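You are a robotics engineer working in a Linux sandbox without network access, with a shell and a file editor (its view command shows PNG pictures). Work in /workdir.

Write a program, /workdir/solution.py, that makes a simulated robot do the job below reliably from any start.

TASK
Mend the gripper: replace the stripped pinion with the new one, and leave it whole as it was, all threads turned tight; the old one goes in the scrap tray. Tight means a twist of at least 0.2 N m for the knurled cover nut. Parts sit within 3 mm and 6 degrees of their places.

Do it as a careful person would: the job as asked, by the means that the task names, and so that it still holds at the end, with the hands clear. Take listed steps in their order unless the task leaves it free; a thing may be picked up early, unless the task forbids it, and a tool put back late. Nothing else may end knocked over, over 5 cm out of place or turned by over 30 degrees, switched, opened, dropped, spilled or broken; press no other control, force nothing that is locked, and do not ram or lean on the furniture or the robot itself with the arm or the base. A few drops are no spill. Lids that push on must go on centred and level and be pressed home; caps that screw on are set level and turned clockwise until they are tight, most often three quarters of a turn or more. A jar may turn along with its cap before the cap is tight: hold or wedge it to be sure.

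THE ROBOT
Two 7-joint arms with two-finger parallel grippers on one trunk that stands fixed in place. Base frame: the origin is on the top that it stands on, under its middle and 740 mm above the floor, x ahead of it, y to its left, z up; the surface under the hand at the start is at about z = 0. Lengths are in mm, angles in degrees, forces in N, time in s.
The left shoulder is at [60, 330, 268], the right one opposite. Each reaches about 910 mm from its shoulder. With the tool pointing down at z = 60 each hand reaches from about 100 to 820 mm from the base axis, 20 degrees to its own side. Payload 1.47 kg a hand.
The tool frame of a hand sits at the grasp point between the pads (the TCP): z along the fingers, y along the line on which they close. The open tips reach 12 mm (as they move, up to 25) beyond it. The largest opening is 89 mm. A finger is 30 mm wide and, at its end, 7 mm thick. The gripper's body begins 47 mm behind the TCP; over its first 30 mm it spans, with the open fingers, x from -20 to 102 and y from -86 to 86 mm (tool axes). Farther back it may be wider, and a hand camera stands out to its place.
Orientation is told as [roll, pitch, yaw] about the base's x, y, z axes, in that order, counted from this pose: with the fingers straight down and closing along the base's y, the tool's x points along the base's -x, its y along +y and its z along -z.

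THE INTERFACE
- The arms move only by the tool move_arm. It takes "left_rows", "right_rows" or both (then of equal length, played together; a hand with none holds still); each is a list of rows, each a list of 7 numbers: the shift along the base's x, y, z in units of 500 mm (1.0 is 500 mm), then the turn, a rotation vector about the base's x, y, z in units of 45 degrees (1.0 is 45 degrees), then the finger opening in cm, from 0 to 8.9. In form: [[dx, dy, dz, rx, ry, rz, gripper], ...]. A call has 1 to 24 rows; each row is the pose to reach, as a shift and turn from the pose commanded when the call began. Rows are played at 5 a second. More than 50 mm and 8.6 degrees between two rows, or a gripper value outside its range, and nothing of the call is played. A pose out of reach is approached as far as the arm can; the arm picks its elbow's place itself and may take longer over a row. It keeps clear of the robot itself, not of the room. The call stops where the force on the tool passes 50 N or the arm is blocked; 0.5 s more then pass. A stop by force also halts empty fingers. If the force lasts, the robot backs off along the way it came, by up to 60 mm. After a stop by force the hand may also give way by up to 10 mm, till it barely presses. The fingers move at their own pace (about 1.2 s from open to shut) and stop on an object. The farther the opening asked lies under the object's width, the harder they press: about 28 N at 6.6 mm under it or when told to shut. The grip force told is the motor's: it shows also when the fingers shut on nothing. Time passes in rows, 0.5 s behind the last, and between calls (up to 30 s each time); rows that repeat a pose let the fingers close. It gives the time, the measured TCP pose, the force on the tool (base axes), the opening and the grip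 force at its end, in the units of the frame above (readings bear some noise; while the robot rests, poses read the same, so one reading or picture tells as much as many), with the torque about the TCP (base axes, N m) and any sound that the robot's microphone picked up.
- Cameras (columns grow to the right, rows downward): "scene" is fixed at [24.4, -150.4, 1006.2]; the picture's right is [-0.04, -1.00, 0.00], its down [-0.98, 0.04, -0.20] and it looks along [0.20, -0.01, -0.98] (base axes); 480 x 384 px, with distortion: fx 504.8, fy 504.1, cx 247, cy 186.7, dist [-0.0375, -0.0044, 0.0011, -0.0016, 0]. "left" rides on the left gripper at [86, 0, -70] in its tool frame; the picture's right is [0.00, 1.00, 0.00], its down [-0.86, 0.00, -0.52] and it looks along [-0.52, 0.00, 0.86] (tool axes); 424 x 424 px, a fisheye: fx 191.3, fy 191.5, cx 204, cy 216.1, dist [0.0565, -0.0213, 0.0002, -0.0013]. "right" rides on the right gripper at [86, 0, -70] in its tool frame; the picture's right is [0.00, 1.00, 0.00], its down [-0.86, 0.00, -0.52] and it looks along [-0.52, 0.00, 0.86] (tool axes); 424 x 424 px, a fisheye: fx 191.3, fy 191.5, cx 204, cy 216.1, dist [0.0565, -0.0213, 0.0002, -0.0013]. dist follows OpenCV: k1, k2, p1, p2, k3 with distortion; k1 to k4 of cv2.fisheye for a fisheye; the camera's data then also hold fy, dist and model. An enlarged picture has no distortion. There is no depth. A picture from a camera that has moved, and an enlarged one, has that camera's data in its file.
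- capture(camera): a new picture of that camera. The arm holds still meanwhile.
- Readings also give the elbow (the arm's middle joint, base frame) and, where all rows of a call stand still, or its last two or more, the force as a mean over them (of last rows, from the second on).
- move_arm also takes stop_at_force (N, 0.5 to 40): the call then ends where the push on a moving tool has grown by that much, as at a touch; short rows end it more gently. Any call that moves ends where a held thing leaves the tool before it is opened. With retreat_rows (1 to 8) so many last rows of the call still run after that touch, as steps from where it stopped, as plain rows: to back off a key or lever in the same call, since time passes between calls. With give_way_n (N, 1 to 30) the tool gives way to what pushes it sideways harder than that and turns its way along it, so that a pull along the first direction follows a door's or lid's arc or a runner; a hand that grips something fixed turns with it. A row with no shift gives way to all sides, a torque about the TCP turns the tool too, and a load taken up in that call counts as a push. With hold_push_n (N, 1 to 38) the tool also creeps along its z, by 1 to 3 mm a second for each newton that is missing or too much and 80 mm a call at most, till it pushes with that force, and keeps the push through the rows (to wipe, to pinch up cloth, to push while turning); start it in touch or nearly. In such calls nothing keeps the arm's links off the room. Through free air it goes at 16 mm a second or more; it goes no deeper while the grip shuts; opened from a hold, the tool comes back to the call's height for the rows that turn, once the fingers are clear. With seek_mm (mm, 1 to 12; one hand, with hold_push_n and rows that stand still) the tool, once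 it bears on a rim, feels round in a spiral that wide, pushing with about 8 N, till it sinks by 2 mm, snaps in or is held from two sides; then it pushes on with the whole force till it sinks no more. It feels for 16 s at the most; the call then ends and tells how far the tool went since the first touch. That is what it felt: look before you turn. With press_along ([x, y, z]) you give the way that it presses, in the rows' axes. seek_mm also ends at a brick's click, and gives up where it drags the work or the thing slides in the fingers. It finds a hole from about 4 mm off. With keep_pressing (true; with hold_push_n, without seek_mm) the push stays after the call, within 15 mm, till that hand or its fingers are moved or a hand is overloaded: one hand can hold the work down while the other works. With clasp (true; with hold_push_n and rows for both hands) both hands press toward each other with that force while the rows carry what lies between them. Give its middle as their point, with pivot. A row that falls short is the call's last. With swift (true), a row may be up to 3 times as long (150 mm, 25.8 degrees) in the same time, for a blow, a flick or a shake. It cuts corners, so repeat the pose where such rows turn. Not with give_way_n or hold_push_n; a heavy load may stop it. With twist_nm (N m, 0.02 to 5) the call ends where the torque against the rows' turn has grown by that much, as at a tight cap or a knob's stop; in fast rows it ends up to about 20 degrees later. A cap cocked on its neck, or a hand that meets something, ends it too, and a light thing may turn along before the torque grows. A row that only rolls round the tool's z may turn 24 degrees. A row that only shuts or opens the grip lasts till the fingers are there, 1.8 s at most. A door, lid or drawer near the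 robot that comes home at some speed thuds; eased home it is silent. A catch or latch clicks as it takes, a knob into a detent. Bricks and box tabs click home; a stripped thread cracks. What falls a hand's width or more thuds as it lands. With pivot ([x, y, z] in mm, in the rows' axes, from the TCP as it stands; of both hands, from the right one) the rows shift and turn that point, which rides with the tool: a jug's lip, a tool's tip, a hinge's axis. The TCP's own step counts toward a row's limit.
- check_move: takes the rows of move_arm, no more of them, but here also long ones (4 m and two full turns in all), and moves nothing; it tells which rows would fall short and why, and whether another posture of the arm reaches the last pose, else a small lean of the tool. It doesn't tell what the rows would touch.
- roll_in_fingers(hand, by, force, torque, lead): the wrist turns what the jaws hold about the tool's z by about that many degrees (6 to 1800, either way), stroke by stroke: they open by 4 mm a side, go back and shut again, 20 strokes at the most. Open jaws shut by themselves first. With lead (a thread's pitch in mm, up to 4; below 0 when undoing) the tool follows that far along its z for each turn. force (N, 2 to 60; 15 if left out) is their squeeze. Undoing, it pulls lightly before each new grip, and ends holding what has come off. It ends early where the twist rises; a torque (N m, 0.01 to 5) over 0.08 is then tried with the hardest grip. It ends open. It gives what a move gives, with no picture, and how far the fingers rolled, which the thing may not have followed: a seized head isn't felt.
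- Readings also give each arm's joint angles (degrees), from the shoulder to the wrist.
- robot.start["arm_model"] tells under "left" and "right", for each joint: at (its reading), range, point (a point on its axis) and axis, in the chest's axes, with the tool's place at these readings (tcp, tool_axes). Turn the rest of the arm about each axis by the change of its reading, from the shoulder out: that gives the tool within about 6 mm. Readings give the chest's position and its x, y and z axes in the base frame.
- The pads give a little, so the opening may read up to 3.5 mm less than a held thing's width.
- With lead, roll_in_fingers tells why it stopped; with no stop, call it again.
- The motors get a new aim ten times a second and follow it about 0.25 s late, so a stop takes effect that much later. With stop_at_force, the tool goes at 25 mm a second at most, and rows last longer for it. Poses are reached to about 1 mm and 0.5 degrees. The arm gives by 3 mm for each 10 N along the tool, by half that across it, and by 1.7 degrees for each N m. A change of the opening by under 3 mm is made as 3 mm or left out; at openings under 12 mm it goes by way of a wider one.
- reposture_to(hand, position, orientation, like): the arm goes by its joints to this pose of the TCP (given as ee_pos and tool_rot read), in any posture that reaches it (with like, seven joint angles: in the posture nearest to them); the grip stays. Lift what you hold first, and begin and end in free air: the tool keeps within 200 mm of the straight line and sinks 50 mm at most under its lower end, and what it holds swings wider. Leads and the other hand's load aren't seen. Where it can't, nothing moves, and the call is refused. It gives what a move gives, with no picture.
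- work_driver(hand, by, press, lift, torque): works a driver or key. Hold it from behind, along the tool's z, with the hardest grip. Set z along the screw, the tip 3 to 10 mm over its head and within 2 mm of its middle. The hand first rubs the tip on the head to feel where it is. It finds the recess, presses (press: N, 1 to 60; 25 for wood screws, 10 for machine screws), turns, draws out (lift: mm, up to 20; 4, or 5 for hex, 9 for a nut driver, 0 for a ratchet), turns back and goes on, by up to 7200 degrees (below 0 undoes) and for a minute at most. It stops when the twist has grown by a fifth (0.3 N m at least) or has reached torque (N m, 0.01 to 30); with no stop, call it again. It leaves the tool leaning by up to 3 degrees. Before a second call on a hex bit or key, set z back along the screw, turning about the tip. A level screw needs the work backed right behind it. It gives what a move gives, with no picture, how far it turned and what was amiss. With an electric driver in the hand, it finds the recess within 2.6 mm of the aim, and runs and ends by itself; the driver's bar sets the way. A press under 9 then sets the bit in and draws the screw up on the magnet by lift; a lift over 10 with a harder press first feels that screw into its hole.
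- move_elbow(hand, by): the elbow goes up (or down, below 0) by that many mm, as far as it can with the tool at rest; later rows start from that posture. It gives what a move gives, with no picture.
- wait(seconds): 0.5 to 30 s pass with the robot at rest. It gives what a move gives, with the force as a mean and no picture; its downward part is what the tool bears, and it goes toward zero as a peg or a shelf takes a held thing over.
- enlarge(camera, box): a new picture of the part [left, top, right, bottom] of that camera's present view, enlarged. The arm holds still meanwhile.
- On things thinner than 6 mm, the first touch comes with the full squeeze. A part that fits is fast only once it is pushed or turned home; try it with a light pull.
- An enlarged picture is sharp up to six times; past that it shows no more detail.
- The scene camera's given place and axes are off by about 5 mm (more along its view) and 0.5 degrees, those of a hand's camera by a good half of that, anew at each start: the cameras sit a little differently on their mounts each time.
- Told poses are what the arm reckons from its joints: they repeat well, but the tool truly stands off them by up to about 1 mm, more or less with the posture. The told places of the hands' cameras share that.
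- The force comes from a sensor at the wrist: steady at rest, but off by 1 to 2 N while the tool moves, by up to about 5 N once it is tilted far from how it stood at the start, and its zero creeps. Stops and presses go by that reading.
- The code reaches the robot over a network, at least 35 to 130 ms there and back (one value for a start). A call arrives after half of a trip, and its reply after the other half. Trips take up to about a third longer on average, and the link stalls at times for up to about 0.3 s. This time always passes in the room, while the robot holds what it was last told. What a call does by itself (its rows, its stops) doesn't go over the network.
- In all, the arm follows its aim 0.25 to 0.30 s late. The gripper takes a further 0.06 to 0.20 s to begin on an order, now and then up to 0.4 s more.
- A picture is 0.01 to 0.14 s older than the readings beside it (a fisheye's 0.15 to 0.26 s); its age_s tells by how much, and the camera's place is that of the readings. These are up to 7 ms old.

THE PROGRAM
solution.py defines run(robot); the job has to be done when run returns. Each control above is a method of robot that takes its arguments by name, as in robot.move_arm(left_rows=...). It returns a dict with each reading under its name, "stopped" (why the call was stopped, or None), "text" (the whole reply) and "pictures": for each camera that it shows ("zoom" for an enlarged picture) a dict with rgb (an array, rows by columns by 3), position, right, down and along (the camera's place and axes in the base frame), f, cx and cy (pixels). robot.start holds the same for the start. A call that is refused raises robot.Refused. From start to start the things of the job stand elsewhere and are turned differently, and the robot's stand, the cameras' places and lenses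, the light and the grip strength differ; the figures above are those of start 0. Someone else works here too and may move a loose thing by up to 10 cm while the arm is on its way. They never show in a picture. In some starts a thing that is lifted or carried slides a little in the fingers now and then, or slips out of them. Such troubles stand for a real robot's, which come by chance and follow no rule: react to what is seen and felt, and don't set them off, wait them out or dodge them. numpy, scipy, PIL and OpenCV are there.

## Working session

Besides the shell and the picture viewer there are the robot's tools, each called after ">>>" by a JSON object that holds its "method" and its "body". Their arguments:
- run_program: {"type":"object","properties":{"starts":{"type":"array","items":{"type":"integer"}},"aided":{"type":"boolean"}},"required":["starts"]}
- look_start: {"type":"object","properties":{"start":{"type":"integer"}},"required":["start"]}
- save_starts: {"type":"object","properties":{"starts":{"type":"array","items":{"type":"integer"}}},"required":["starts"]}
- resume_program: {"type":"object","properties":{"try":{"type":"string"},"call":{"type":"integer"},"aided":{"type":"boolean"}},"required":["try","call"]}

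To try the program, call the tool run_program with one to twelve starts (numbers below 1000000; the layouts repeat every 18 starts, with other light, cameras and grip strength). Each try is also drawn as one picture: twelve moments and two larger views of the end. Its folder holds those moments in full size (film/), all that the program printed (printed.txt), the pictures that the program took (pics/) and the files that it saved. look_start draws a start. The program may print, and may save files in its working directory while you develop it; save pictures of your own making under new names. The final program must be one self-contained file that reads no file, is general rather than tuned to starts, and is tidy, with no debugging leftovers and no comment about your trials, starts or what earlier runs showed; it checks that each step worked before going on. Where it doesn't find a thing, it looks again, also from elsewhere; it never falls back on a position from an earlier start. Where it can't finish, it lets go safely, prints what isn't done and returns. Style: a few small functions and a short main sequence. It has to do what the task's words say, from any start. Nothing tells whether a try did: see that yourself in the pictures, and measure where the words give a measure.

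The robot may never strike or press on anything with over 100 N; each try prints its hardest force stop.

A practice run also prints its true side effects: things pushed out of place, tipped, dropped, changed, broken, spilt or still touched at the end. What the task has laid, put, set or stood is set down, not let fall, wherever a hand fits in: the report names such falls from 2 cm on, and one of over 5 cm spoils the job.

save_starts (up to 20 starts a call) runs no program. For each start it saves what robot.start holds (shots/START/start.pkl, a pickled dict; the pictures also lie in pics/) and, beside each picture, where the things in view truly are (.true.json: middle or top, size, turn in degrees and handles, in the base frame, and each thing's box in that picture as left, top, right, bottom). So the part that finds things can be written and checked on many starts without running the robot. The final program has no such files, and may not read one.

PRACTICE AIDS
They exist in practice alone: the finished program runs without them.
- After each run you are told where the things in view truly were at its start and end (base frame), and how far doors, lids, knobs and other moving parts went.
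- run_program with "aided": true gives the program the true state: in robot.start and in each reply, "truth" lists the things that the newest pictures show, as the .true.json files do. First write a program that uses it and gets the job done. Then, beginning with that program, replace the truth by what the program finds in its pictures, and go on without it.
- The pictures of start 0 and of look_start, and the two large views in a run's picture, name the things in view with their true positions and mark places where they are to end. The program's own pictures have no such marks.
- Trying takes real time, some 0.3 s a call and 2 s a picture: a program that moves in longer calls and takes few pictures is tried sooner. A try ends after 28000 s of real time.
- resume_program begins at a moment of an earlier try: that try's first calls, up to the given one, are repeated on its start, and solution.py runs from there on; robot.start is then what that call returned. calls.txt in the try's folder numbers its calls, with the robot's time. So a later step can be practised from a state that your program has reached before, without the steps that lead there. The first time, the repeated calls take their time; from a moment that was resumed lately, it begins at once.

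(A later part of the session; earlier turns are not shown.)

```bash
cd /workdir; cat dev/src/d_job.py; cat dev/src/z_dev.py; cat dev/build.py
```

```text
# ---------------------------------------------------------------- looking round

def overviews(bench, hand, centre):
    """Pictures from high up: from over the centre first, then from places round it."""
    for shift in ([0, 0, 0], [0, -170, 0], [0, 170, 0], [150, -170, 0], [150, 170, 0], [-100, 0, 0]):
        poses = [level(at_height(centre + shift, z), yaw) * level([ahead, 0, 0])
                 for yaw, ahead, z in product((0, 45, -45, 90, -90), (86, 0), (HIGH + 50, HIGH))]
        stops = [hand.stop_at(pose) for pose in poses if STRETCH - 30 < span(pose.place, hand.shoulder) < REACH[1]]
        try:
            travel(bench, hand, [stop for stop in stops if abs(hand.winding(stop)) < WRIST])
        except NoWay:
            continue
        yield hand.look()


def find_gearbox(bench):
    """Its rough pose: from the first pictures, or else from new ones."""
    ahead = np.array([300.0, 0, 0])
    first = bench.robot.start['pictures']
    for pic in chain((first[name] for name in ('left', 'right', 'scene')),
                     *(overviews(bench, hand, ahead + [0, 150 * hand.sign, 0]) for hand in bench.hands)):
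        pose = spot_gearbox(pic, ahead)
        if pose:
            return pose
    raise Trouble('the gripper to be mended is not to be seen')


def calibration_views(bench, hand):
    pics = []
    for winding, height in ((-110, 40), (-35, 0), (40, 30), (115, 0)):
        place = at_height(bench.gearbox.place, CRUISE + height)
        try:
            travel(bench, hand, [np.append(place, hand.easy_yaw(place) + winding + off) for off in (0, 20, -20, 40)])
        except NoWay:
            continue
        pics.append(hand.look(bench.gearbox.place, 75))
    return pics


def survey(bench):
    """Finds everything, chooses the arm that does the work and calibrates its camera."""
    for hand in bench.hands:
        hand.follow(with_height(hand.stop, HIGH + 70))
    bench.gearbox = find_gearbox(bench)
    if not bench.worker.reaches(bench.gearbox.place, STUD_OFFSET):
        bench.worker, bench.helper = bench.helper, bench.worker
    hand = bench.worker
    park(bench, bench.helper)
    for overview in overviews(bench, hand, bench.gearbox.place):
        bench.gearbox = spot_gearbox(overview, bench.gearbox.place) or bench.gearbox
        bench.leaflet = spot_leaflet(overview, bench.gearbox.place) or bench.leaflet
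        bench.notice(overview)
        if bench.tray and bench.leaflet:
            break
    if not bench.tray:
        raise Trouble('the scrap tray is not to be seen')
    hand.fingers(60)
    hand.mount, bench.gearbox = calibrate(calibration_views(bench, hand), bench.gearbox)
    hand.slack = 5
    dev_log('CAL', hand.mount, bench.gearbox.place, bench.gearbox.yaw, 'tray', bench.tray.pose.place, 'leaflet', bench.leaflet and bench.leaflet.pose.place)  #DEV
    bench.list_parts()
    bench.notice(remounted(overview, hand.mount))


def sees(hand, part, reach):
    """Looks closely at where the part should be; true, and its pose is taken, if it is there."""
    kind = part.kind
    pic = hand.look(part.pose.place - kind.height / 2 * UP, kind.half[1] + reach + 8)
    pose, score = measure(pic, kind, part.pose, reach, swing=min(kind.period / 2, 11.25))
    if score > GOOD_FIT:
        part.pose = pose
    return score > GOOD_FIT


def sits_at(hand, part, place):
    """Lets go of the part and looks closely at it; true if it sits at that place on the gearbox."""
    hand.open_for(part.kind)
    hand.rise(50)
    pic = hand.look(place, part.kind.half[1] + 16)
    pose, score = measure(pic, part.kind, level(place, part.pose.yaw), 4, depth=14, swing=min(part.kind.period / 2, 6))
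    if score > GOOD_FIT:
        part.pose = pose
    sight = (place - pic['position']) / np.linalg.norm(place - pic['position'])
    across, along = np.linalg.norm(np.cross(pose.place - place, sight)), (pose.place - place) @ sight
    dev_log('SITS', part.kind.name, 'across', across, 'along', along)  #DEV
    if score < GOOD_FIT or across > 2 or abs(along) > 5:
        return False
    part.pose = level(place, pose.yaw)
    return True


def guesses(bench, hand, part):
    """Where to look for a part: where it was, then wherever a wider view shows something like it."""
    centre = bench.gearbox.place
    if part.pose:
        centre = part.pose.place
        yield part.pose
    for pic in chain(overviews(bench, hand, centre), overviews(bench, hand, bench.gearbox.place)):
        bench.notice(pic)
        yield from bench.sightings(pic, part)[:2]


# ---------------------------------------------------------------- handling

FEELING = [(0, 0, 0), (0, 0, 3), (0.8, 0, -3), (-0.8, 0, 6), (0, 0.8, -6), (0, -0.8, 10)]    # x, y and yaw of each try


def grips(bench, hand, part):
    """The stops at which the hand can take the part, the best first: the cover lengthwise if there is room."""
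    def stops(step, backs):
        poses = any_yaw(part.pose.place + part.kind.grip * UP, step, part.pose.yaw)
        return ranked(bench, hand, [pose * level([back, 0, 0]) for back in backs for pose in poses], but=part)

    if part is bench.cover:
        yield from stops(180, [0])
    yield from stops(7.5, [0, -6] if part is bench.new else [0])


def reach_for(bench, hand, part):
    """Brings the open fingers round the part; false if it is not where it was thought to be."""
    hand.open_for(part.kind)
    travel(bench, hand, (with_height(stop, CRUISE) for stop in grips(bench, hand, part)))
    if not sees(hand, part, 16):
        return False
    seen = part.pose
    goal = travel(bench, hand, grips(bench, hand, part), hover=50, but=part)
    if not sees(hand, part, 5):
        return False
    goal = goal + [*(part.pose.place - seen.place), 0]
    hand.follow(raised(goal, 30))
    if hand.follow(goal, step=4, stop_at_force=6):
        hand.rise(40)
        return False
    return True


def lift(hand, part):
    """Draws the gripped part straight up; false if a light pull does not free it."""
    hold = hand.pose.inverse() * part.pose
    hand.load, hand.hold = part, level(hold.place * [1, 0, 1], wrap(hold.yaw, part.kind.period))
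    start = hand.stop
    if hand.rise(7, step=1.2, stop_at_force=8) or hand.rise(part.kind.entry + 8, step=4, stop_at_force=12):
        hand.follow(start, step=4, stop_at_force=12)
        hand.load = None
    return hand.load is part


def take(bench, hand, part):
    """Finds the part and picks it up. What lies out of the hand's reach, the other arm brings nearer."""
    for guess in guesses(bench, hand, part):
        part.pose = guess
        if hand is bench.worker and not hand.reaches(guess.place):
            with_helper(bench, part, set_between)
        for _ in range(2):
            if not reach_for(bench, hand, part):
                break
            if hand.shut_on(part.kind) and lift(hand, part):
                return
    raise Trouble(f'the {part.kind.name} could not be picked up')


def carry(bench, hand, part, deliver):
    """Takes the part and delivers it, taking it up again as often as it gets lost on the way."""
    for _ in range(TRIES):
        try:
            if hand.load is not part:
                take(bench, hand, part)
            if deliver(bench, hand):
                return
        except Slipped as slip:
            print(slip)
    raise Trouble(f'the {part.kind.name} could not be brought to its place')


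def with_helper(bench, part, deliver):
    withdraw(bench, bench.worker)
    carry(bench, bench.helper, part, deliver)
    withdraw(bench, bench.helper)
    park(bench, bench.helper)


def placings(bench, hand, poses, but=None):
    """The stops that bring the held part into one of the poses, the best first."""
    return ranked(bench, hand, [pose * hand.hold.inverse() for pose in poses], but)


def hover_over(bench, hand, spots, but=None):
    """Brings the held part over the first of the spots on which it can be stood, and returns the stop for that."""
    kind = hand.load.kind
    stops = (placings(bench, hand, any_yaw(spot + kind.height * UP), but)[:6] for spot in spots)
    return travel(bench, hand, chain.from_iterable(stops), CRUISE - kind.height - kind.grip, but)


def set_down(hand, goal):
    """Lowers the held part until it touches and lets go; true if it is then seen standing there."""
    top = goal[2] + hand.hold.place[2]
    hand.follow(raised(goal, 16))
    if not hand.follow(raised(goal, -8), step=1.5, stop_at_force=3):
        raise Trouble(f'the {hand.load.kind.name} does not come to stand')
    part = hand.release()
    part.pose = level(at_height(part.pose.place, top), part.pose.yaw)
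    hand.rise(50)
    return sees(hand, part, 10)


def free_spots(bench, hands):
    """Places on the table that these hands reach with ease, with much room and near the gearbox, the best first."""
    spots = grid(at_height(bench.gearbox.place, 0), 400, 20).reshape(-1, 3)
    spots = spots[(spots[:, 0] > 90) & np.all([hand.reaches(spots, 35) for hand in hands], axis=0)]
    cramped = sum(np.maximum(STRETCH - span(spots, hand.shoulder), 0) for hand in hands)
    merit = np.minimum(bench.room(spots), 110) - 0.1 * span(spots, bench.gearbox.place) - 0.2 * cramped
    return spots[np.argsort(-merit)[:80:8]]


def set_aside(bench, hand, hands=None):
    for _ in range(TRIES):
        goal = hover_over(bench, hand, free_spots(bench, hands or [hand]))
        bench.notice(hand.look())
        if bench.gaps(hand, [goal]).min() > 0:
            return set_down(hand, goal)
    raise Trouble(f'there is no room for the {hand.load.kind.name}')


def set_between(bench, hand):
    return set_aside(bench, hand, bench.hands)


def to_tray(bench, hand):
    for _ in range(TRIES):
        spots = [at_height(bench.tray.pose([x, y, 0]), TRAY_FLOOR) for x, y in product((0, 15, -15), (0, 30, -30))]
        goal = hover_over(bench, hand, [spot for spot in spots if hand.reaches(spot)], but=bench.tray)
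        bench.tray = spot_tray(hand.look(), goal[:3]) or bench.tray
        if bench.in_tray(goal[:3], 26):
            return set_down(hand, goal)
    raise Trouble('the scrap tray is not to be found')


def see_hold(hand):
    """Measures how the part lies in the fingers; false if it does not show upright."""
    kind, guess = hand.load.kind, hand.pose * hand.hold
    pic = hand.look(guess.place - kind.height / 2 * UP, kind.half[1] + 14)
    pose, score = measure(pic, replace(kind, outline=kind.shaded), guess, 4, depth=8, swing=4 * (kind is COVER),
                          hiders=boxes_at(hand.pose, hand.solids()[:2]))
    dev_log('HOLD', hand.hold.place, hand.hold.yaw, '->', (hand.pose.inverse() * pose).place, (hand.pose.inverse() * pose).yaw)  #DEV
    if score > GOOD_FIT:
        hold = hand.pose.inverse() * pose
        hand.hold = level(hold.place, hold.yaw)
    return score > GOOD_FIT


def feel_home(hand, seat):
    """Lowers the held part until it touches; true if it is then down on the seat."""
    entry = hand.load.kind.entry
    goal = hand.stop_at(seat * hand.hold.inverse(), hand.winding(hand.stop))
    hand.follow(raised(goal, entry + 8))
    hand.follow(raised(goal, entry + 3))
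    touched = hand.follow(raised(goal, -5), step=1.2, stop_at_force=5)
    dev_log('SEAT', hand.load.kind.name, 'touched', touched, 'off', hand.stop - goal)  #DEV
    return touched and hand.stop[2] - goal[2] < max(2.2, entry / 5)


def to_seat(bench, hand):
    """Puts the held part onto its shaft or studs, feeling round if it does not go down; true if it sits there."""
    part, kind = hand.load, hand.load.kind
    stops = placings(bench, hand, any_yaw(part.seat.place, max(kind.period, 15), part.seat.yaw))
    hovers = [raised(stop, kind.entry + 16) for stop in stops if bench.gaps(hand, [stop], with_load=False).min() > 0]
    if hovers:
        hover = travel(bench, hand, hovers)
        seat = level(part.seat.place, (level(hover[:3], hover[3]) * hand.hold).yaw)
        for x, y, yaw in FEELING:
            if not see_hold(hand):
                break
            if feel_home(hand, seat * level([x, y, 0], yaw * (kind is NEW_PINION))):
                return sits_at(hand, hand.release(), seat.place)
            hand.follow(with_height(hand.stop, hover[2]), step=8)
    set_aside(bench, hand)
    return False


# ---------------------------------------------------------------- the nuts

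def new_grip(hand, nut, turns, direction):
    """Grips the nut, so many turns up its thread, wound back for a stroke in that direction; returns its length."""
    top = at_height(nut.seat.place, COVER_TOP + THREAD_PITCH * np.clip(turns, 0, THREAD_TURNS))
    nut.pose = level(top)
    hand.open_for(NUT)
    hand.roll(-direction * hand.roll_room(-direction))
    hand.follow(np.append(top + NUT.grip * UP, hand.stop[3]))
    stroke = hand.roll_room(direction)
    if not hand.shut_on(NUT) or stroke < 150:
        raise Trouble('the nut cannot be turned')
    return stroke


def unscrew(bench, nut):
    """Turns the nut until a light pull lifts it, and keeps it in the fingers."""
    hand, turns = bench.worker, 0.0
    if not any(reach_for(bench, hand, nut) for _ in range(TRIES)):
        raise Trouble('the nut cannot be gripped')
    for _ in range(STROKES):
        stroke = new_grip(hand, nut, turns, 1)
        hand.roll(stroke)
        turns += stroke / 360
        nut.pose = level(hand.pose.place - NUT.grip * UP)
        if turns > THREAD_TURNS - 0.1 and lift(hand, nut):
            return
    raise Trouble('the nut does not come off')


def run_down(hand, nut):
    """Turns the nut, which rests on its stud, until it bears on the cover; false if it does not take the thread."""
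    turns = THREAD_TURNS
    for _ in range(STROKES):
        stroke = new_grip(hand, nut, turns, -1)
        hand.rise(-THREAD_PITCH)
        if hand.roll(-stroke, twist_nm=0.13):
            dev_log('BEARS in the stroke from', turns)  #DEV
            return True
        turns -= stroke / 360
        if turns < -2:
            break
    return False


def tighten(hand, nut):
    """Turns the nut until the pads slip, then grips it anew; true if it withstands a tight twist."""
    new_grip(hand, nut, 0, -1)
    hand.roll(-90, pace=12, twist_nm=TOO_TIGHT)
    hand.open_for(NUT)
    hand.rest()
    idle = hand.twist
    hand.shut_on(NUT)
    hand.rest()
    dev_log('TWIST idle', idle, 'gripped', hand.twist)  #DEV
    return hand.roll(-48, pace=4, twist_nm=max(TIGHT + idle - hand.twist, 0.1))


def fit_nut(bench, nut):
    """Puts the nut on and screws it down; true if it ends on the cover and tight."""
    hand = bench.worker
    for _ in range(TRIES):
        carry(bench, hand, nut, to_seat)
        if reach_for(bench, hand, nut) and run_down(hand, nut):
            tight = any(tighten(hand, nut) for _ in range(TRIES))
            if sits_at(hand, nut, at_height(nut.seat.place, COVER_TOP)):
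                return tight
            unscrew(bench, nut)
    return False


# ---------------------------------------------------------------- the job

def take_off_nuts(bench):
    for nut in bench.nuts:
        try:
            unscrew(bench, nut)
        except Slipped as slip:
            print(slip)
        carry(bench, bench.worker, nut, set_aside)


def take_off_cover(bench):
    carry(bench, bench.worker, bench.cover, set_aside)


def scrap_old_pinion(bench):
    try:
        carry(bench, bench.worker, bench.old, to_tray)
    except NoWay:
        carry(bench, bench.worker, bench.old, set_between)
        with_helper(bench, bench.old, to_tray)


def fit_new_pinion(bench):
    carry(bench, bench.worker, bench.new, to_seat)


def fit_cover(bench):
    carry(bench, bench.worker, bench.cover, to_seat)


def fit_nuts(bench):
    if not all([fit_nut(bench, nut) for nut in bench.nuts]):
        raise Trouble('a nut does not get tight')


def check_tray(bench):
    withdraw(bench, bench.worker)
    bench.notice(bench.worker.look())
    if not bench.in_tray(bench.old.pose.place):
        scrap_old_pinion(bench)


def let_go(bench):
    """Sets down whatever is still held and takes the hands away."""
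    for hand in bench.hands:
        try:
            if hand.load:
                set_aside(bench, hand)
            if hand is bench.worker and bench.gearbox:
                hand.fingers(max(hand.opening, NUT.width + 10))
                withdraw(bench, hand)
        except (Trouble, bench.robot.Refused) as trouble:
            print(f'The {hand.side} hand could not be taken away: {trouble}')


def run(robot):
    robot = DevRobot(robot)  #DEV
    bench = Bench(robot)
    steps = [survey, take_off_nuts, take_off_cover, scrap_old_pinion, fit_new_pinion, fit_cover, fit_nuts, check_tray]
    try:
        while steps:
            dev_log('==== STEP', steps[0].__name__)  #DEV
            steps[0](bench)
            steps.pop(0)
    except (Trouble, robot.Refused) as trouble:
        dev_trace()  #DEV
        print(f'Stopped: {trouble}. Not done:', ', '.join(step.__name__.replace('_', ' ') for step in steps))
    let_go(bench)

import pickle, traceback, time
np.set_printoptions(precision=2, suppress=True, linewidth=200)
_LOG = open('log.txt', 'w'); _N = [0]; _TRUTH = [None]
DEV_LIMIT = 1400
class Watchdog(BaseException):
    pass
def dev_log(*a):
    print(*[round(float(x), 2) if isinstance(x, (float, np.floating)) else x for x in a], file=_LOG, flush=True)
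def dev_trace():
    dev_log(traceback.format_exc())
class DevRobot:
    def __init__(self, robot):
        self._r, self.start, self.Refused, self._n, self._t0 = robot, robot.start, robot.Refused, 0, robot.start['t']
    def __getattr__(self, name):
        def call(**kw):
            self._n += 1
            d = getattr(self._r, name)(**kw)
            if 'truth' in d and name in ('capture', 'enlarge'): _TRUTH[0] = d['truth']
            if name == 'capture':
                pickle.dump(d['pictures'], open(f'wide{self._n:04d}.pkl', 'wb'))
            if name == 'check_move':
                if 'every row is in reach' not in d['text']: dev_log(f'  [{self._n} check]', d['text'][:200].replace('\n', ' '))
            elif name in ('move_arm', 'reposture_to'):
                s = kw.get('hand') or ('left' if 'left_rows' in kw else 'right')
                extra = [l[:150] for l in d['text'].split('\n') if l and not l.startswith(('t:', 'left_', 'right_', 'chest', 'hardest press', 'stops so far')) and 'allow a turn' not in l]
                rows = kw.get(s + '_rows', [[0] * 7]); g = {k: round(v, 2) for k, v in kw.items() if k in ('twist_nm', 'stop_at_force')}
                dev_log(f"  [{self._n} {s[0]} n{len(rows)} o{rows[-1][6] * 10:.0f} {g or ''}] t={d['t']} {d[s+'_ee_pos']} r={d[s+'_tool_rot']} w={d[s+'_width']} g={d[s+'_grasp_force']} F={d[s+'_contact_force']} Tz={d[s+'_wrist_torque'][2]} j7={d[s+'_joint angles'][6]} E={[round(v) for v in d[s+'_elbow']]}", *extra)
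            if d.get('t', 0) - self._t0 > DEV_LIMIT or self._n > 1.3 * DEV_LIMIT:
                dev_trace(); raise Watchdog()
            return d
        return call
def dev_truth(kind, pose):
    tr = _TRUTH[0]
    if not tr: return ''
    things = tr if isinstance(tr, list) else [t for v in tr.values() for t in (v['things'] if isinstance(v, dict) else v)]
    word = {'nut': 'cover nut', 'cover': 'gear cover', 'closed gearbox': 'gear cover'}.get(kind.name, kind.name)
    like = [t for t in things if word in t['name'] and 'centre' in t]
    if not like: return 'TRUE -'
    t = min(like, key=lambda t: span(t['centre'], pose.place))
    return f"TRUE {t['centre'][:2]} top {t['foot_top_z'][1]} yaw {t['yaw']} tilt {t['tilt']}"
def dev_fit(pic, kind, guess, pose, score, outline, options):
    _N[0] += 1; name = f"fit{_N[0]:03d}"
    dev_log('FIT', name, kind.name, 'guess', guess.place, guess.yaw, '->', pose.place, pose.yaw, 'score', score, dev_truth(kind, pose))
    flat = lambda p: (p.place, p.turn.as_quat())
    options = dict(options, hiders=[(flat(b.pose), b.half) for b in options.get('hiders', ())])
    pickle.dump(dict(pic=pic, kind=kind.name, guess=flat(guess), pose=flat(pose), options=options), open(name + '.pkl', 'wb'))
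    im = pic['rgb'][:, :, ::-1].copy()
    for p in project(pic, pose(outline[:, 0])):
        if np.isfinite(p).all() and abs(p).max() < 2000: cv2.circle(im, tuple(int(v) for v in p * 16), 12, (0, 0, 255), -1, cv2.LINE_AA, 4)
    cv2.putText(im, f'{kind.name} {score:.2f}', (3, 30), 0, 0.5, (0, 255, 255), 1)
    cv2.imwrite(name + '.jpg', im)
import sys, glob
final = 'final' in sys.argv
text = ''.join(open(f).read() for f in sorted(glob.glob('/workdir/dev/src/[a-y]_*.py')))
if final:
    text = ''.join(l for l in text.splitlines(True) if not l.rstrip().endswith('#DEV'))
else:
    text += open('/workdir/dev/src/z_dev.py').read()
compile(text, 'solution.py', 'exec')
open('/workdir/solution.py', 'w').write(text); print(len(text.splitlines()), 'lines')
```

```bash
cd /workdir/runs; for s in 2 4; do echo "=== $s"; awk '/STEP fit_new_pinion/{p=1} p' 016_start$s/log.txt | grep -v '^  \[' | head -70; done
```

```text
=== 2
==== STEP fit_new_pinion
FIT fit017 new pinion guess [ 186.04 -215.44   26.  ] 135.0 -> [ 187.9  -213.37   26.  ] 136.62 score 0.72 TRUE [189.0, -214.0] top 26.0 yaw 69.0 tilt 0
FIT fit018 new pinion guess [ 187.9  -213.37   26.  ] 136.62 -> [ 187.39 -213.2    26.  ] 136.72 score 0.73 TRUE [189.0, -214.0] top 26.0 yaw 69.0 tilt 0
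FIT fit019 new pinion guess [305.03 -80.5  131.9 ] 112.72 -> [304.17 -79.53 131.6 ] 112.72 score 0.71 TRUE [306.0, -81.0] top 132.0 yaw 68.0 tilt 0
HOLD [  0.36   0.   -11.1 ] 7.72 -> [  0.85   0.77 -10.9 ] 7.72
SEAT new pinion touched True off [-0.2  -0.13 17.2  -0.38]
FIT fit020 new pinion guess [304.47 -80.12 130.89] 112.72 -> [304.49 -80.27 131.05] 112.72 score 0.69 TRUE [306.0, -81.0] top 131.0 yaw 68.0 tilt 0
HOLD [  0.85   0.77 -10.9 ] 7.72 -> [  0.78   0.67 -10.94] 7.72
SEAT new pinion touched True off [ 0.09 -0.02 17.06  0.12]
FIT fit021 new pinion guess [304.66 -79.93 131.36] 115.72 -> [304.51 -79.86 131.11] 115.72 score 0.68 TRUE [306.0, -81.0] top 131.0 yaw 71.0 tilt 1
HOLD [  0.78   0.67 -10.94] 7.72 -> [  0.8    0.82 -10.89] 7.72
SEAT new pinion touched True off [ 0.1   0.32 16.11 -0.38]
FIT fit022 new pinion guess [304.7  -79.36 131.41] 109.22 -> [304.9  -79.13 131.17] 109.22 score 0.72 TRUE [306.0, -80.0] top 131.0 yaw 65.0 tilt 0
HOLD [  0.8    0.82 -10.89] 7.72 -> [  0.86   0.47 -10.63] 7.72
SEAT new pinion touched True off [-0.4   0.31 17.57 -0.08]
FIT fit023 new pinion guess [304.81 -80.82 131.67] 118.52 -> [304.99 -80.93 131.23] 118.52 score 0.7 TRUE [306.0, -82.0] top 131.0 yaw 74.0 tilt 0
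HOLD [  0.86   0.47 -10.63] 7.72 -> [  0.73   0.44 -10.87] 7.72
SEAT new pinion touched True off [ 0.35 -0.1  17.23  0.32]
FIT fit024 new pinion guess [303.9  -80.7  132.03] 106.92 -> [303.47 -80.65 131.64] 106.92 score 0.71 TRUE [305.0, -82.0] top 131.0 yaw 62.0 tilt 0
HOLD [  0.73   0.44 -10.87] 7.72 -> [  0.75   0.84 -10.76] 7.72
SEAT new pinion touched True off [ 0.24 -0.34 18.04 -0.08]
FIT fit025 new pinion guess [ 184.39 -199.5    26.  ] 119.72 -> [ 184.76 -199.81   26.  ] 120.35 score 0.74 TRUE [186.0, -200.0] top 26.0 yaw 75.0 tilt 0
FIT fit026 new pinion guess [ 184.76 -199.81   26.  ] 120.35 -> [ 185.41 -200.14   26.  ] 120.2 score 0.72 TRUE [186.0, -200.0] top 26.0 yaw 75.0 tilt 0
FIT fit027 new pinion guess [ 185.41 -200.14   26.  ] 120.2 -> [ 184.95 -199.63   26.  ] 120.37 score 0.73 TRUE [186.0, -200.0] top 26.0 yaw 75.0 tilt 0
FIT fit028 new pinion guess [305.21 -80.51 131.7 ] 90.17 -> [303.83 -80.02 132.03] 90.17 score 0.68 TRUE [305.0, -81.0] top 132.0 yaw 68.0 tilt 0
HOLD [ -0.41   0.   -10.8 ] -7.33 -> [ -0.04   0.52 -10.07] -7.23
SEAT new pinion touched True off [-0.05  0.14 16.83 -0.32]
FIT fit029 new pinion guess [304.39 -79.98 131.73] 89.67 -> [304.27 -80.14 131.84] 89.67 score 0.7 TRUE [305.0, -81.0] top 132.0 yaw 67.0 tilt 1
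HOLD [ -0.04   0.52 -10.07] -7.23 -> [-0.2   0.63 -9.86] -7.33
SEAT new pinion touched True off [ 0.37  0.13 17.24 -0.22]
FIT fit030 new pinion guess [304.9  -80.16 132.54] 93.07 -> [305.03 -79.7  131.6 ] 93.07 score 0.7 TRUE [306.0, -81.0] top 131.0 yaw 71.0 tilt 0
HOLD [-0.2   0.63 -9.86] -7.33 -> [  0.14   0.45 -10.4 ] -7.33
SEAT new pinion touched True off [ 0.41  0.34 15.8  -0.32]
FIT fit031 new pinion guess [305.15 -78.37 131.5 ] 87.27 -> [304.49 -78.14 131.63] 87.27 score 0.72 TRUE [306.0, -80.0] top 131.0 yaw 65.0 tilt 0
HOLD [  0.14   0.45 -10.4 ] -7.33 -> [ 0.4   0.87 -9.87] -7.33
SEAT new pinion touched True off [-0.18  0.33 18.13  0.18]
FIT fit032 new pinion guess [304.54 -80.6  131.63] 96.27 -> [304.59 -80.6  130.91] 96.27 score 0.7 TRUE [306.0, -82.0] top 131.0 yaw 74.0 tilt 1
HOLD [ 0.4   0.87 -9.87] -7.33 -> [  0.29   0.84 -10.39] -7.33
SEAT new pinion touched True off [-0.19  0.62 15.91 -0.02]
FIT fit033 new pinion guess [303.64 -79.46 132.31] 83.97 -> [303.34 -79.94 131.98] 83.97 score 0.69 TRUE [304.0, -81.0] top 132.0 yaw 61.0 tilt 0
HOLD [  0.29   0.84 -10.39] -7.33 -> [-0.11  0.85 -9.92] -7.33
SEAT new pinion touched True off [-0.42 -0.32 17.68 -0.22]
FIT fit034 new pinion guess [ 184.59 -200.74   26.  ] 89.87 -> [ 184.98 -200.75   26.  ] 89.75 score 0.73 TRUE [186.0, -202.0] top 26.0 yaw 67.0 tilt 0
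FIT fit035 new pinion guess [ 184.98 -200.75   26.  ] 89.75 -> [ 185.42 -200.98   26.  ] 89.65 score 0.73 TRUE [186.0, -202.0] top 26.0 yaw 67.0 tilt 0
FIT fit036 new pinion guess [ 185.42 -200.98   26.  ] 89.65 -> [ 184.86 -200.63   26.  ] 89.8 score 0.74 TRUE [186.0, -202.0] top 26.0 yaw 67.0 tilt 0
FIT fit037 new pinion guess [304.51 -80.29 131.3 ] 89.8 -> [303.53 -79.87 131.84] 89.8 score 0.7 TRUE [305.0, -81.0] top 132.0 yaw 67.0 tilt 0
HOLD [ -0.09   0.   -11.8 ] -7.4 -> [  0.52   0.71 -11.16] -7.4
SEAT new pinion touched True off [ 0.39  0.07 17.54  0.21]
FIT fit038 new pinion guess [304.73 -80.38 132.04] 90.3 -> [304.5  -80.31 131.51] 90.3 score 0.7 TRUE [305.0, -82.0] top 131.0 yaw 68.0 tilt 0
HOLD [  0.52   0.71 -11.16] -7.4 -> [  0.66   0.52 -11.39] -7.4
SEAT new pinion touched True off [ 0.63  0.6  18.21  0.11]
FIT fit039 new pinion guess [305.19 -79.96 131.4 ] 93.2 -> [304.94 -79.82 131.31] 93.2 score 0.69 TRUE [306.0, -81.0] top 131.0 yaw 71.0 tilt 0
HOLD [  0.66   0.52 -11.39] -7.4 -> [  0.71   0.54 -11.09] -7.4
SEAT new pinion touched True off [ 0.17  0.01 17.11 -0.09]
FIT fit040 new pinion guess [304.79 -79.93 131.81] 87.0 -> [304.72 -80.04 131.03] 87.0 score 0.69 TRUE [306.0, -82.0] top 131.0 yaw 64.0 tilt 0
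HOLD [  0.71   0.54 -11.09] -7.4 -> [  0.49   0.63 -11.67] -7.4
SEAT new pinion touched True off [-0.16  0.37 17.13 -0.19]
FIT fit041 new pinion guess [304.13 -80.73 131.32] 95.9 -> [304.1  -80.71 131.66] 95.9 score 0.69 TRUE [305.0, -82.0] top 132.0 yaw 73.0 tilt 1
HOLD [  0.49   0.63 -11.67] -7.4 -> [  0.52   0.65 -11.04] -7.4
SEAT new pinion touched True off [-0.21  0.55 17.36 -0.19]
FIT fit042 new pinion guess [302.79 -79.38 131.96] 84.3 -> [302.84 -79.68 131.63] 84.3 score 0.7 TRUE [304.0, -81.0] top 131.0 yaw 62.0 tilt 1
HOLD [  0.52   0.65 -11.04] -7.4 -> [  0.02   0.62 -10.87] -7.5
SEAT new pinion touched True off [-0.74 -0.03 17.03  0.11]
FIT fit043 new pinion guess [ 185.05 -200.33   26.  ] 90.0 -> [ 184.89 -199.25   26.  ] 89.91 score 0.73 TRUE [186.0, -200.0] top 26.0 yaw 67.0 tilt 0
FIT fit044 new pinion guess [ 184.89 -199.25   26.  ] 89.91 -> [ 185.27 -199.5    26.  ] 89.87 score 0.72 TRUE [186.0, -200.0] top 26.0 yaw 67.0 tilt 0
FIT fit045 new pinion guess [ 185.27 -199.5    26.  ] 89.87 -> [ 185.02 -199.22   26.  ] 89.92 score 0.74 TRUE [186.0, -200.0] top 26.0 yaw 67.0 tilt 0
FIT fit046 new pinion guess [303.9  -79.92 130.21] 89.82 -> [303.34 -79.48 130.6 ] 89.82 score 0.67 TRUE [305.0, -81.0] top 131.0 yaw 67.0 tilt 1
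HOLD [ -0.68   0.   -11.5 ] -7.78 -> [  0.03   0.57 -11.5 ] -7.78
SEAT new pinion touched True off [ 0.09 -0.11 17.7  -0.28]
FIT fit047 new pinion guess [304.43 -80.29 131.1 ] 89.82 -> [304.2  -79.98 130.76] 89.82 score 0.69 TRUE [305.0, -82.0] top 131.0 yaw 67.0 tilt 0
=== 4
==== STEP fit_new_pinion
FIT fit017 new pinion guess [ 404.88 -413.06   26.  ] 180.0 -> [ 407.86 -413.     26.  ] -177.56 score 0.76 TRUE [404.0, -409.0] top 26.0 yaw -155.0 tilt 0
FIT fit018 new pinion guess [ 407.86 -413.     26.  ] -177.56 -> [ 408.09 -413.05   26.  ] -177.53 score 0.76 TRUE [404.0, -409.0] top 26.0 yaw -155.0 tilt 0
FIT fit019 new pinion guess [ 324.63 -130.16   26.  ] 119.97 -> [ 327.35 -128.74   26.  ] 120.25 score 0.75 TRUE [322.0, -127.0] top 26.0 yaw -127.0 tilt 0
FIT fit020 new pinion guess [ 327.35 -128.74   26.  ] 120.25 -> [ 322.5  -127.05   26.  ] 120.49 score 0.71 TRUE [322.0, -127.0] top 26.0 yaw -127.0 tilt 0
FIT fit021 new pinion guess [ 322.5  -127.05   26.  ] 120.49 -> [ 321.35 -126.31   26.  ] 120.73 score 0.73 TRUE [322.0, -127.0] top 26.0 yaw -127.0 tilt 0
FIT fit022 new pinion guess [ 204.68 -230.32  130.8 ] 112.53 -> [ 204.26 -229.86  131.31] 112.53 score 0.56 TRUE [206.0, -231.0] top 131.0 yaw -135.0 tilt 1
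HOLD [  0.67  -0.   -11.1 ] 0.03 -> [  1.14   0.69 -10.69] -0.07
SEAT new pinion touched True off [-0.65  0.34 16.81 -0.17]
FIT fit023 new pinion guess [ 205.03 -230.18  131.81] 112.53 -> [ 204.73 -229.99  131.27] 112.53 score 0.52 TRUE [206.0, -232.0] top 131.0 yaw -135.0 tilt 0
HOLD [  1.14   0.69 -10.69] -0.07 -> [  1.39   0.81 -10.83] -0.07
SEAT new pinion touched True off [-0.31  0.76 16.87  0.03]
FIT fit024 new pinion guess [ 205.05 -229.23  131.66] 115.73 -> [ 204.87 -228.63  131.11] 115.73 score 0.52 TRUE [207.0, -230.0] top 131.0 yaw -132.0 tilt 0
HOLD [  1.39   0.81 -10.83] -0.07 -> [  1.87   0.66 -11.08] -0.07
SEAT new pinion touched True off [-0.42 -0.14 17.12  0.03]
FIT fit025 new pinion guess [ 204.24 -229.75  130.83] 109.73 -> [ 204.34 -230.14  131.09] 109.73 score 0.57 TRUE [206.0, -232.0] top 131.0 yaw -138.0 tilt 0
HOLD [  1.87   0.66 -11.08] -0.07 -> [  1.28   0.77 -10.72] -0.07
SEAT new pinion touched True off [-0.48  0.14 17.98  0.13]
FIT fit026 new pinion guess [ 204.99 -230.52  131.19] 118.83 -> [ 204.64 -230.77  131.  ] 118.83 score 0.55 TRUE [207.0, -232.0] top 131.0 yaw -129.0 tilt 0
HOLD [  1.28   0.77 -10.72] -0.07 -> [  1.45   1.19 -10.91] -0.07
SEAT new pinion touched True off [ 0.01  0.41 17.49  0.13]
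FIT fit027 new pinion guess [ 203.63 -230.4   131.4 ] 106.73 -> [ 204.58 -230.48  131.43] 106.73 score 0.6 TRUE [206.0, -232.0] top 131.0 yaw -141.0 tilt 1
HOLD [  1.45   1.19 -10.91] -0.07 -> [  1.08   0.61 -10.38] -0.17
SEAT new pinion touched True off [-0.82 -0.18 17.42  0.13]
FIT fit028 new pinion guess [ 325.13 -150.05   26.  ] 120.03 -> [ 325.68 -150.44   26.  ] 120.23 score 0.72 TRUE [327.0, -151.0] top 26.0 yaw -128.0 tilt 0
FIT fit029 new pinion guess [ 325.68 -150.44   26.  ] 120.23 -> [ 326.95 -151.38   26.  ] 120.01 score 0.71 TRUE [327.0, -151.0] top 26.0 yaw -128.0 tilt 0
FIT fit030 new pinion guess [ 326.95 -151.38   26.  ] 120.01 -> [ 325.81 -150.32   26.  ] 120.23 score 0.74 TRUE [327.0, -151.0] top 26.0 yaw -128.0 tilt 0
FIT fit031 new pinion guess [ 204.41 -229.78  129.6 ] 112.74 -> [ 204.14 -229.6   130.67] 112.74 score 0.54 TRUE [206.0, -231.0] top 130.0 yaw -135.0 tilt 1
HOLD [  0.35  -0.   -11.4 ] 0.04 -> [  0.6    0.38 -10.53] 0.04
SEAT new pinion touched True off [-0.36  0.77 17.07  0.03]
FIT fit032 new pinion guess [ 205.04 -229.72  132.07] 112.74 -> [ 204.83 -229.55  131.57] 112.74 score 0.55 TRUE [206.0, -231.0] top 131.0 yaw -135.0 tilt 1
HOLD [  0.6    0.38 -10.53] 0.04 -> [  0.73   0.56 -10.63] 0.04
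SEAT new pinion touched True off [-0.2   0.08 17.37  0.03]
FIT fit033 new pinion guess [ 204.87 -229.82  131.57] 115.74 -> [ 204.6  -230.09  131.47] 115.74 score 0.53 TRUE [206.0, -231.0] top 131.0 yaw -132.0 tilt 1
HOLD [  0.73   0.56 -10.63] 0.04 -> [  0.79   0.84 -10.83] 0.04
SEAT new pinion touched True off [-0.32  0.18 16.67 -0.17]
FIT fit034 new pinion guess [ 204.47 -229.43  131.76] 109.54 -> [ 204.86 -229.29  131.22] 109.54 score 0.58 TRUE [206.0, -231.0] top 131.0 yaw -138.0 tilt 1
HOLD [  0.79   0.84 -10.83] 0.04 -> [  0.6    0.48 -10.98] 0.04
SEAT new pinion touched True off [ 0.2  -0.01 17.92  0.03]
FIT fit035 new pinion guess [ 205.62 -231.09  131.82] 118.74 -> [ 205.58 -230.88  131.64] 118.74 score 0.53 TRUE [207.0, -232.0] top 131.0 yaw -129.0 tilt 1
HOLD [  0.6    0.48 -10.98] 0.04 -> [  0.8    0.42 -10.96] 0.04
SEAT new pinion touched True off [-0.27  0.32 17.04 -0.27]
FIT fit036 new pinion guess [ 204.1  -229.62  131.34] 106.44 -> [ 203.55 -229.57  130.95] 106.44 score 0.62 TRUE [205.0, -231.0] top 131.0 yaw -141.0 tilt 1
HOLD [  0.8    0.42 -10.96] 0.04 -> [  0.91   0.96 -10.95] 0.04
SEAT new pinion touched True off [ 0.29  0.6  18.25  0.13]
FIT fit037 new pinion guess [ 324.75 -149.57   26.  ] 120.04 -> [ 326.18 -149.86   26.  ] 120.24 score 0.72 TRUE [327.0, -151.0] top 26.0 yaw -128.0 tilt 0
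FIT fit038 new pinion guess [ 326.18 -149.86   26.  ] 120.24 -> [ 327.5  -150.51   26.  ] 119.95 score 0.71 TRUE [327.0, -151.0] top 26.0 yaw -128.0 tilt 0
FIT fit039 new pinion guess [ 327.5  -150.51   26.  ] 119.95 -> [ 326.13 -149.96   26.  ] 120.18 score 0.73 TRUE [327.0, -151.0] top 26.0 yaw -128.0 tilt 0
FIT fit040 new pinion guess [ 205.24 -230.26  130.5 ] 112.58 -> [ 204.18 -229.7   131.24] 112.58 score 0.56 TRUE [206.0, -231.0] top 131.0 yaw -135.0 tilt 0
HOLD [ -0.32   0.   -12.1 ] 0.18 -> [  0.38   0.75 -11.46] 0.18
SEAT new pinion touched True off [-0.62 -0.08 17.34 -0.13]
FIT fit041 new pinion guess [ 205.14 -230.69  131.64] 112.58 -> [ 204.82 -230.58  131.47] 112.58 score 0.55 TRUE [206.0, -232.0] top 131.0 yaw -135.0 tilt 0
HOLD [  0.38   0.75 -11.46] 0.18 -> [  0.51   1.04 -11.33] 0.18
SEAT new pinion touched True off [ 0.67 -0.23 18.67  0.17]
FIT fit042 new pinion guess [ 204.88 -230.2   132.67] 115.78 -> [ 205.46 -230.12  132.23] 115.78 score 0.56 TRUE [207.0, -231.0] top 132.0 yaw -132.0 tilt 1
HOLD [  0.51   1.04 -11.33] 0.18 -> [  0.13   0.57 -11.58] 0.18
SEAT new pinion touched True off [-0.15 -0.15 16.52 -0.03]
FIT fit043 new pinion guess [ 204.37 -229.54  130.92] 109.68 -> [ 204.31 -229.46  131.33] 109.68 score 0.57 TRUE [206.0, -231.0] top 131.0 yaw -138.0 tilt 0
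HOLD [  0.13   0.57 -11.58] 0.18 -> [  0.31   0.56 -11.46] 0.18
SEAT new pinion touched True off [ 0.07 -0.4  18.64 -0.33]
FIT fit044 new pinion guess [ 206.04 -231.46  131.74] 118.38 -> [ 205.74 -231.46  131.76] 118.38 score 0.56 TRUE [207.0, -232.0] top 131.0 yaw -130.0 tilt 1
HOLD [  0.31   0.56 -11.46] 0.18 -> [  0.45   0.83 -11.34] 0.18
SEAT new pinion touched True off [-0.16 -0.54 17.96 -0.13]
FIT fit045 new pinion guess [ 203.91 -231.16  132.26] 106.58 -> [ 204.21 -231.2   131.69] 106.58 score 0.6 TRUE [205.0, -232.0] top 131.0 yaw -141.0 tilt 1
HOLD [  0.45   0.83 -11.34] 0.18 -> [  0.25   0.68 -11.51] 0.18
SEAT new pinion touched True off [-0.82  0.1  17.19  0.17]
FIT fit046 new pinion guess [ 324.86 -150.01   26.  ] 120.08 -> [ 325.29 -150.17   26.  ] 120.01 score 0.72 TRUE [326.0, -151.0] top 26.0 yaw -128.0 tilt 0
FIT fit047 new pinion guess [ 325.29 -150.17   26.  ] 120.01 -> [ 326.59 -151.11   26.  ] 119.87 score 0.72 TRUE [326.0, -151.0] top 26.0 yaw -128.0 tilt 0
FIT fit048 new pinion guess [ 326.59 -151.11   26.  ] 119.87 -> [ 325.3  -150.06   26.  ] 120.0 score 0.74 TRUE [326.0, -151.0] top 26.0 yaw -128.0 tilt 0
FIT fit049 new pinion guess [ 204.34 -229.61  130.6 ] 112.5 -> [ 203.68 -229.4   131.26] 112.5 score 0.56 TRUE [205.0, -231.0] top 131.0 yaw -135.0 tilt 0
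```

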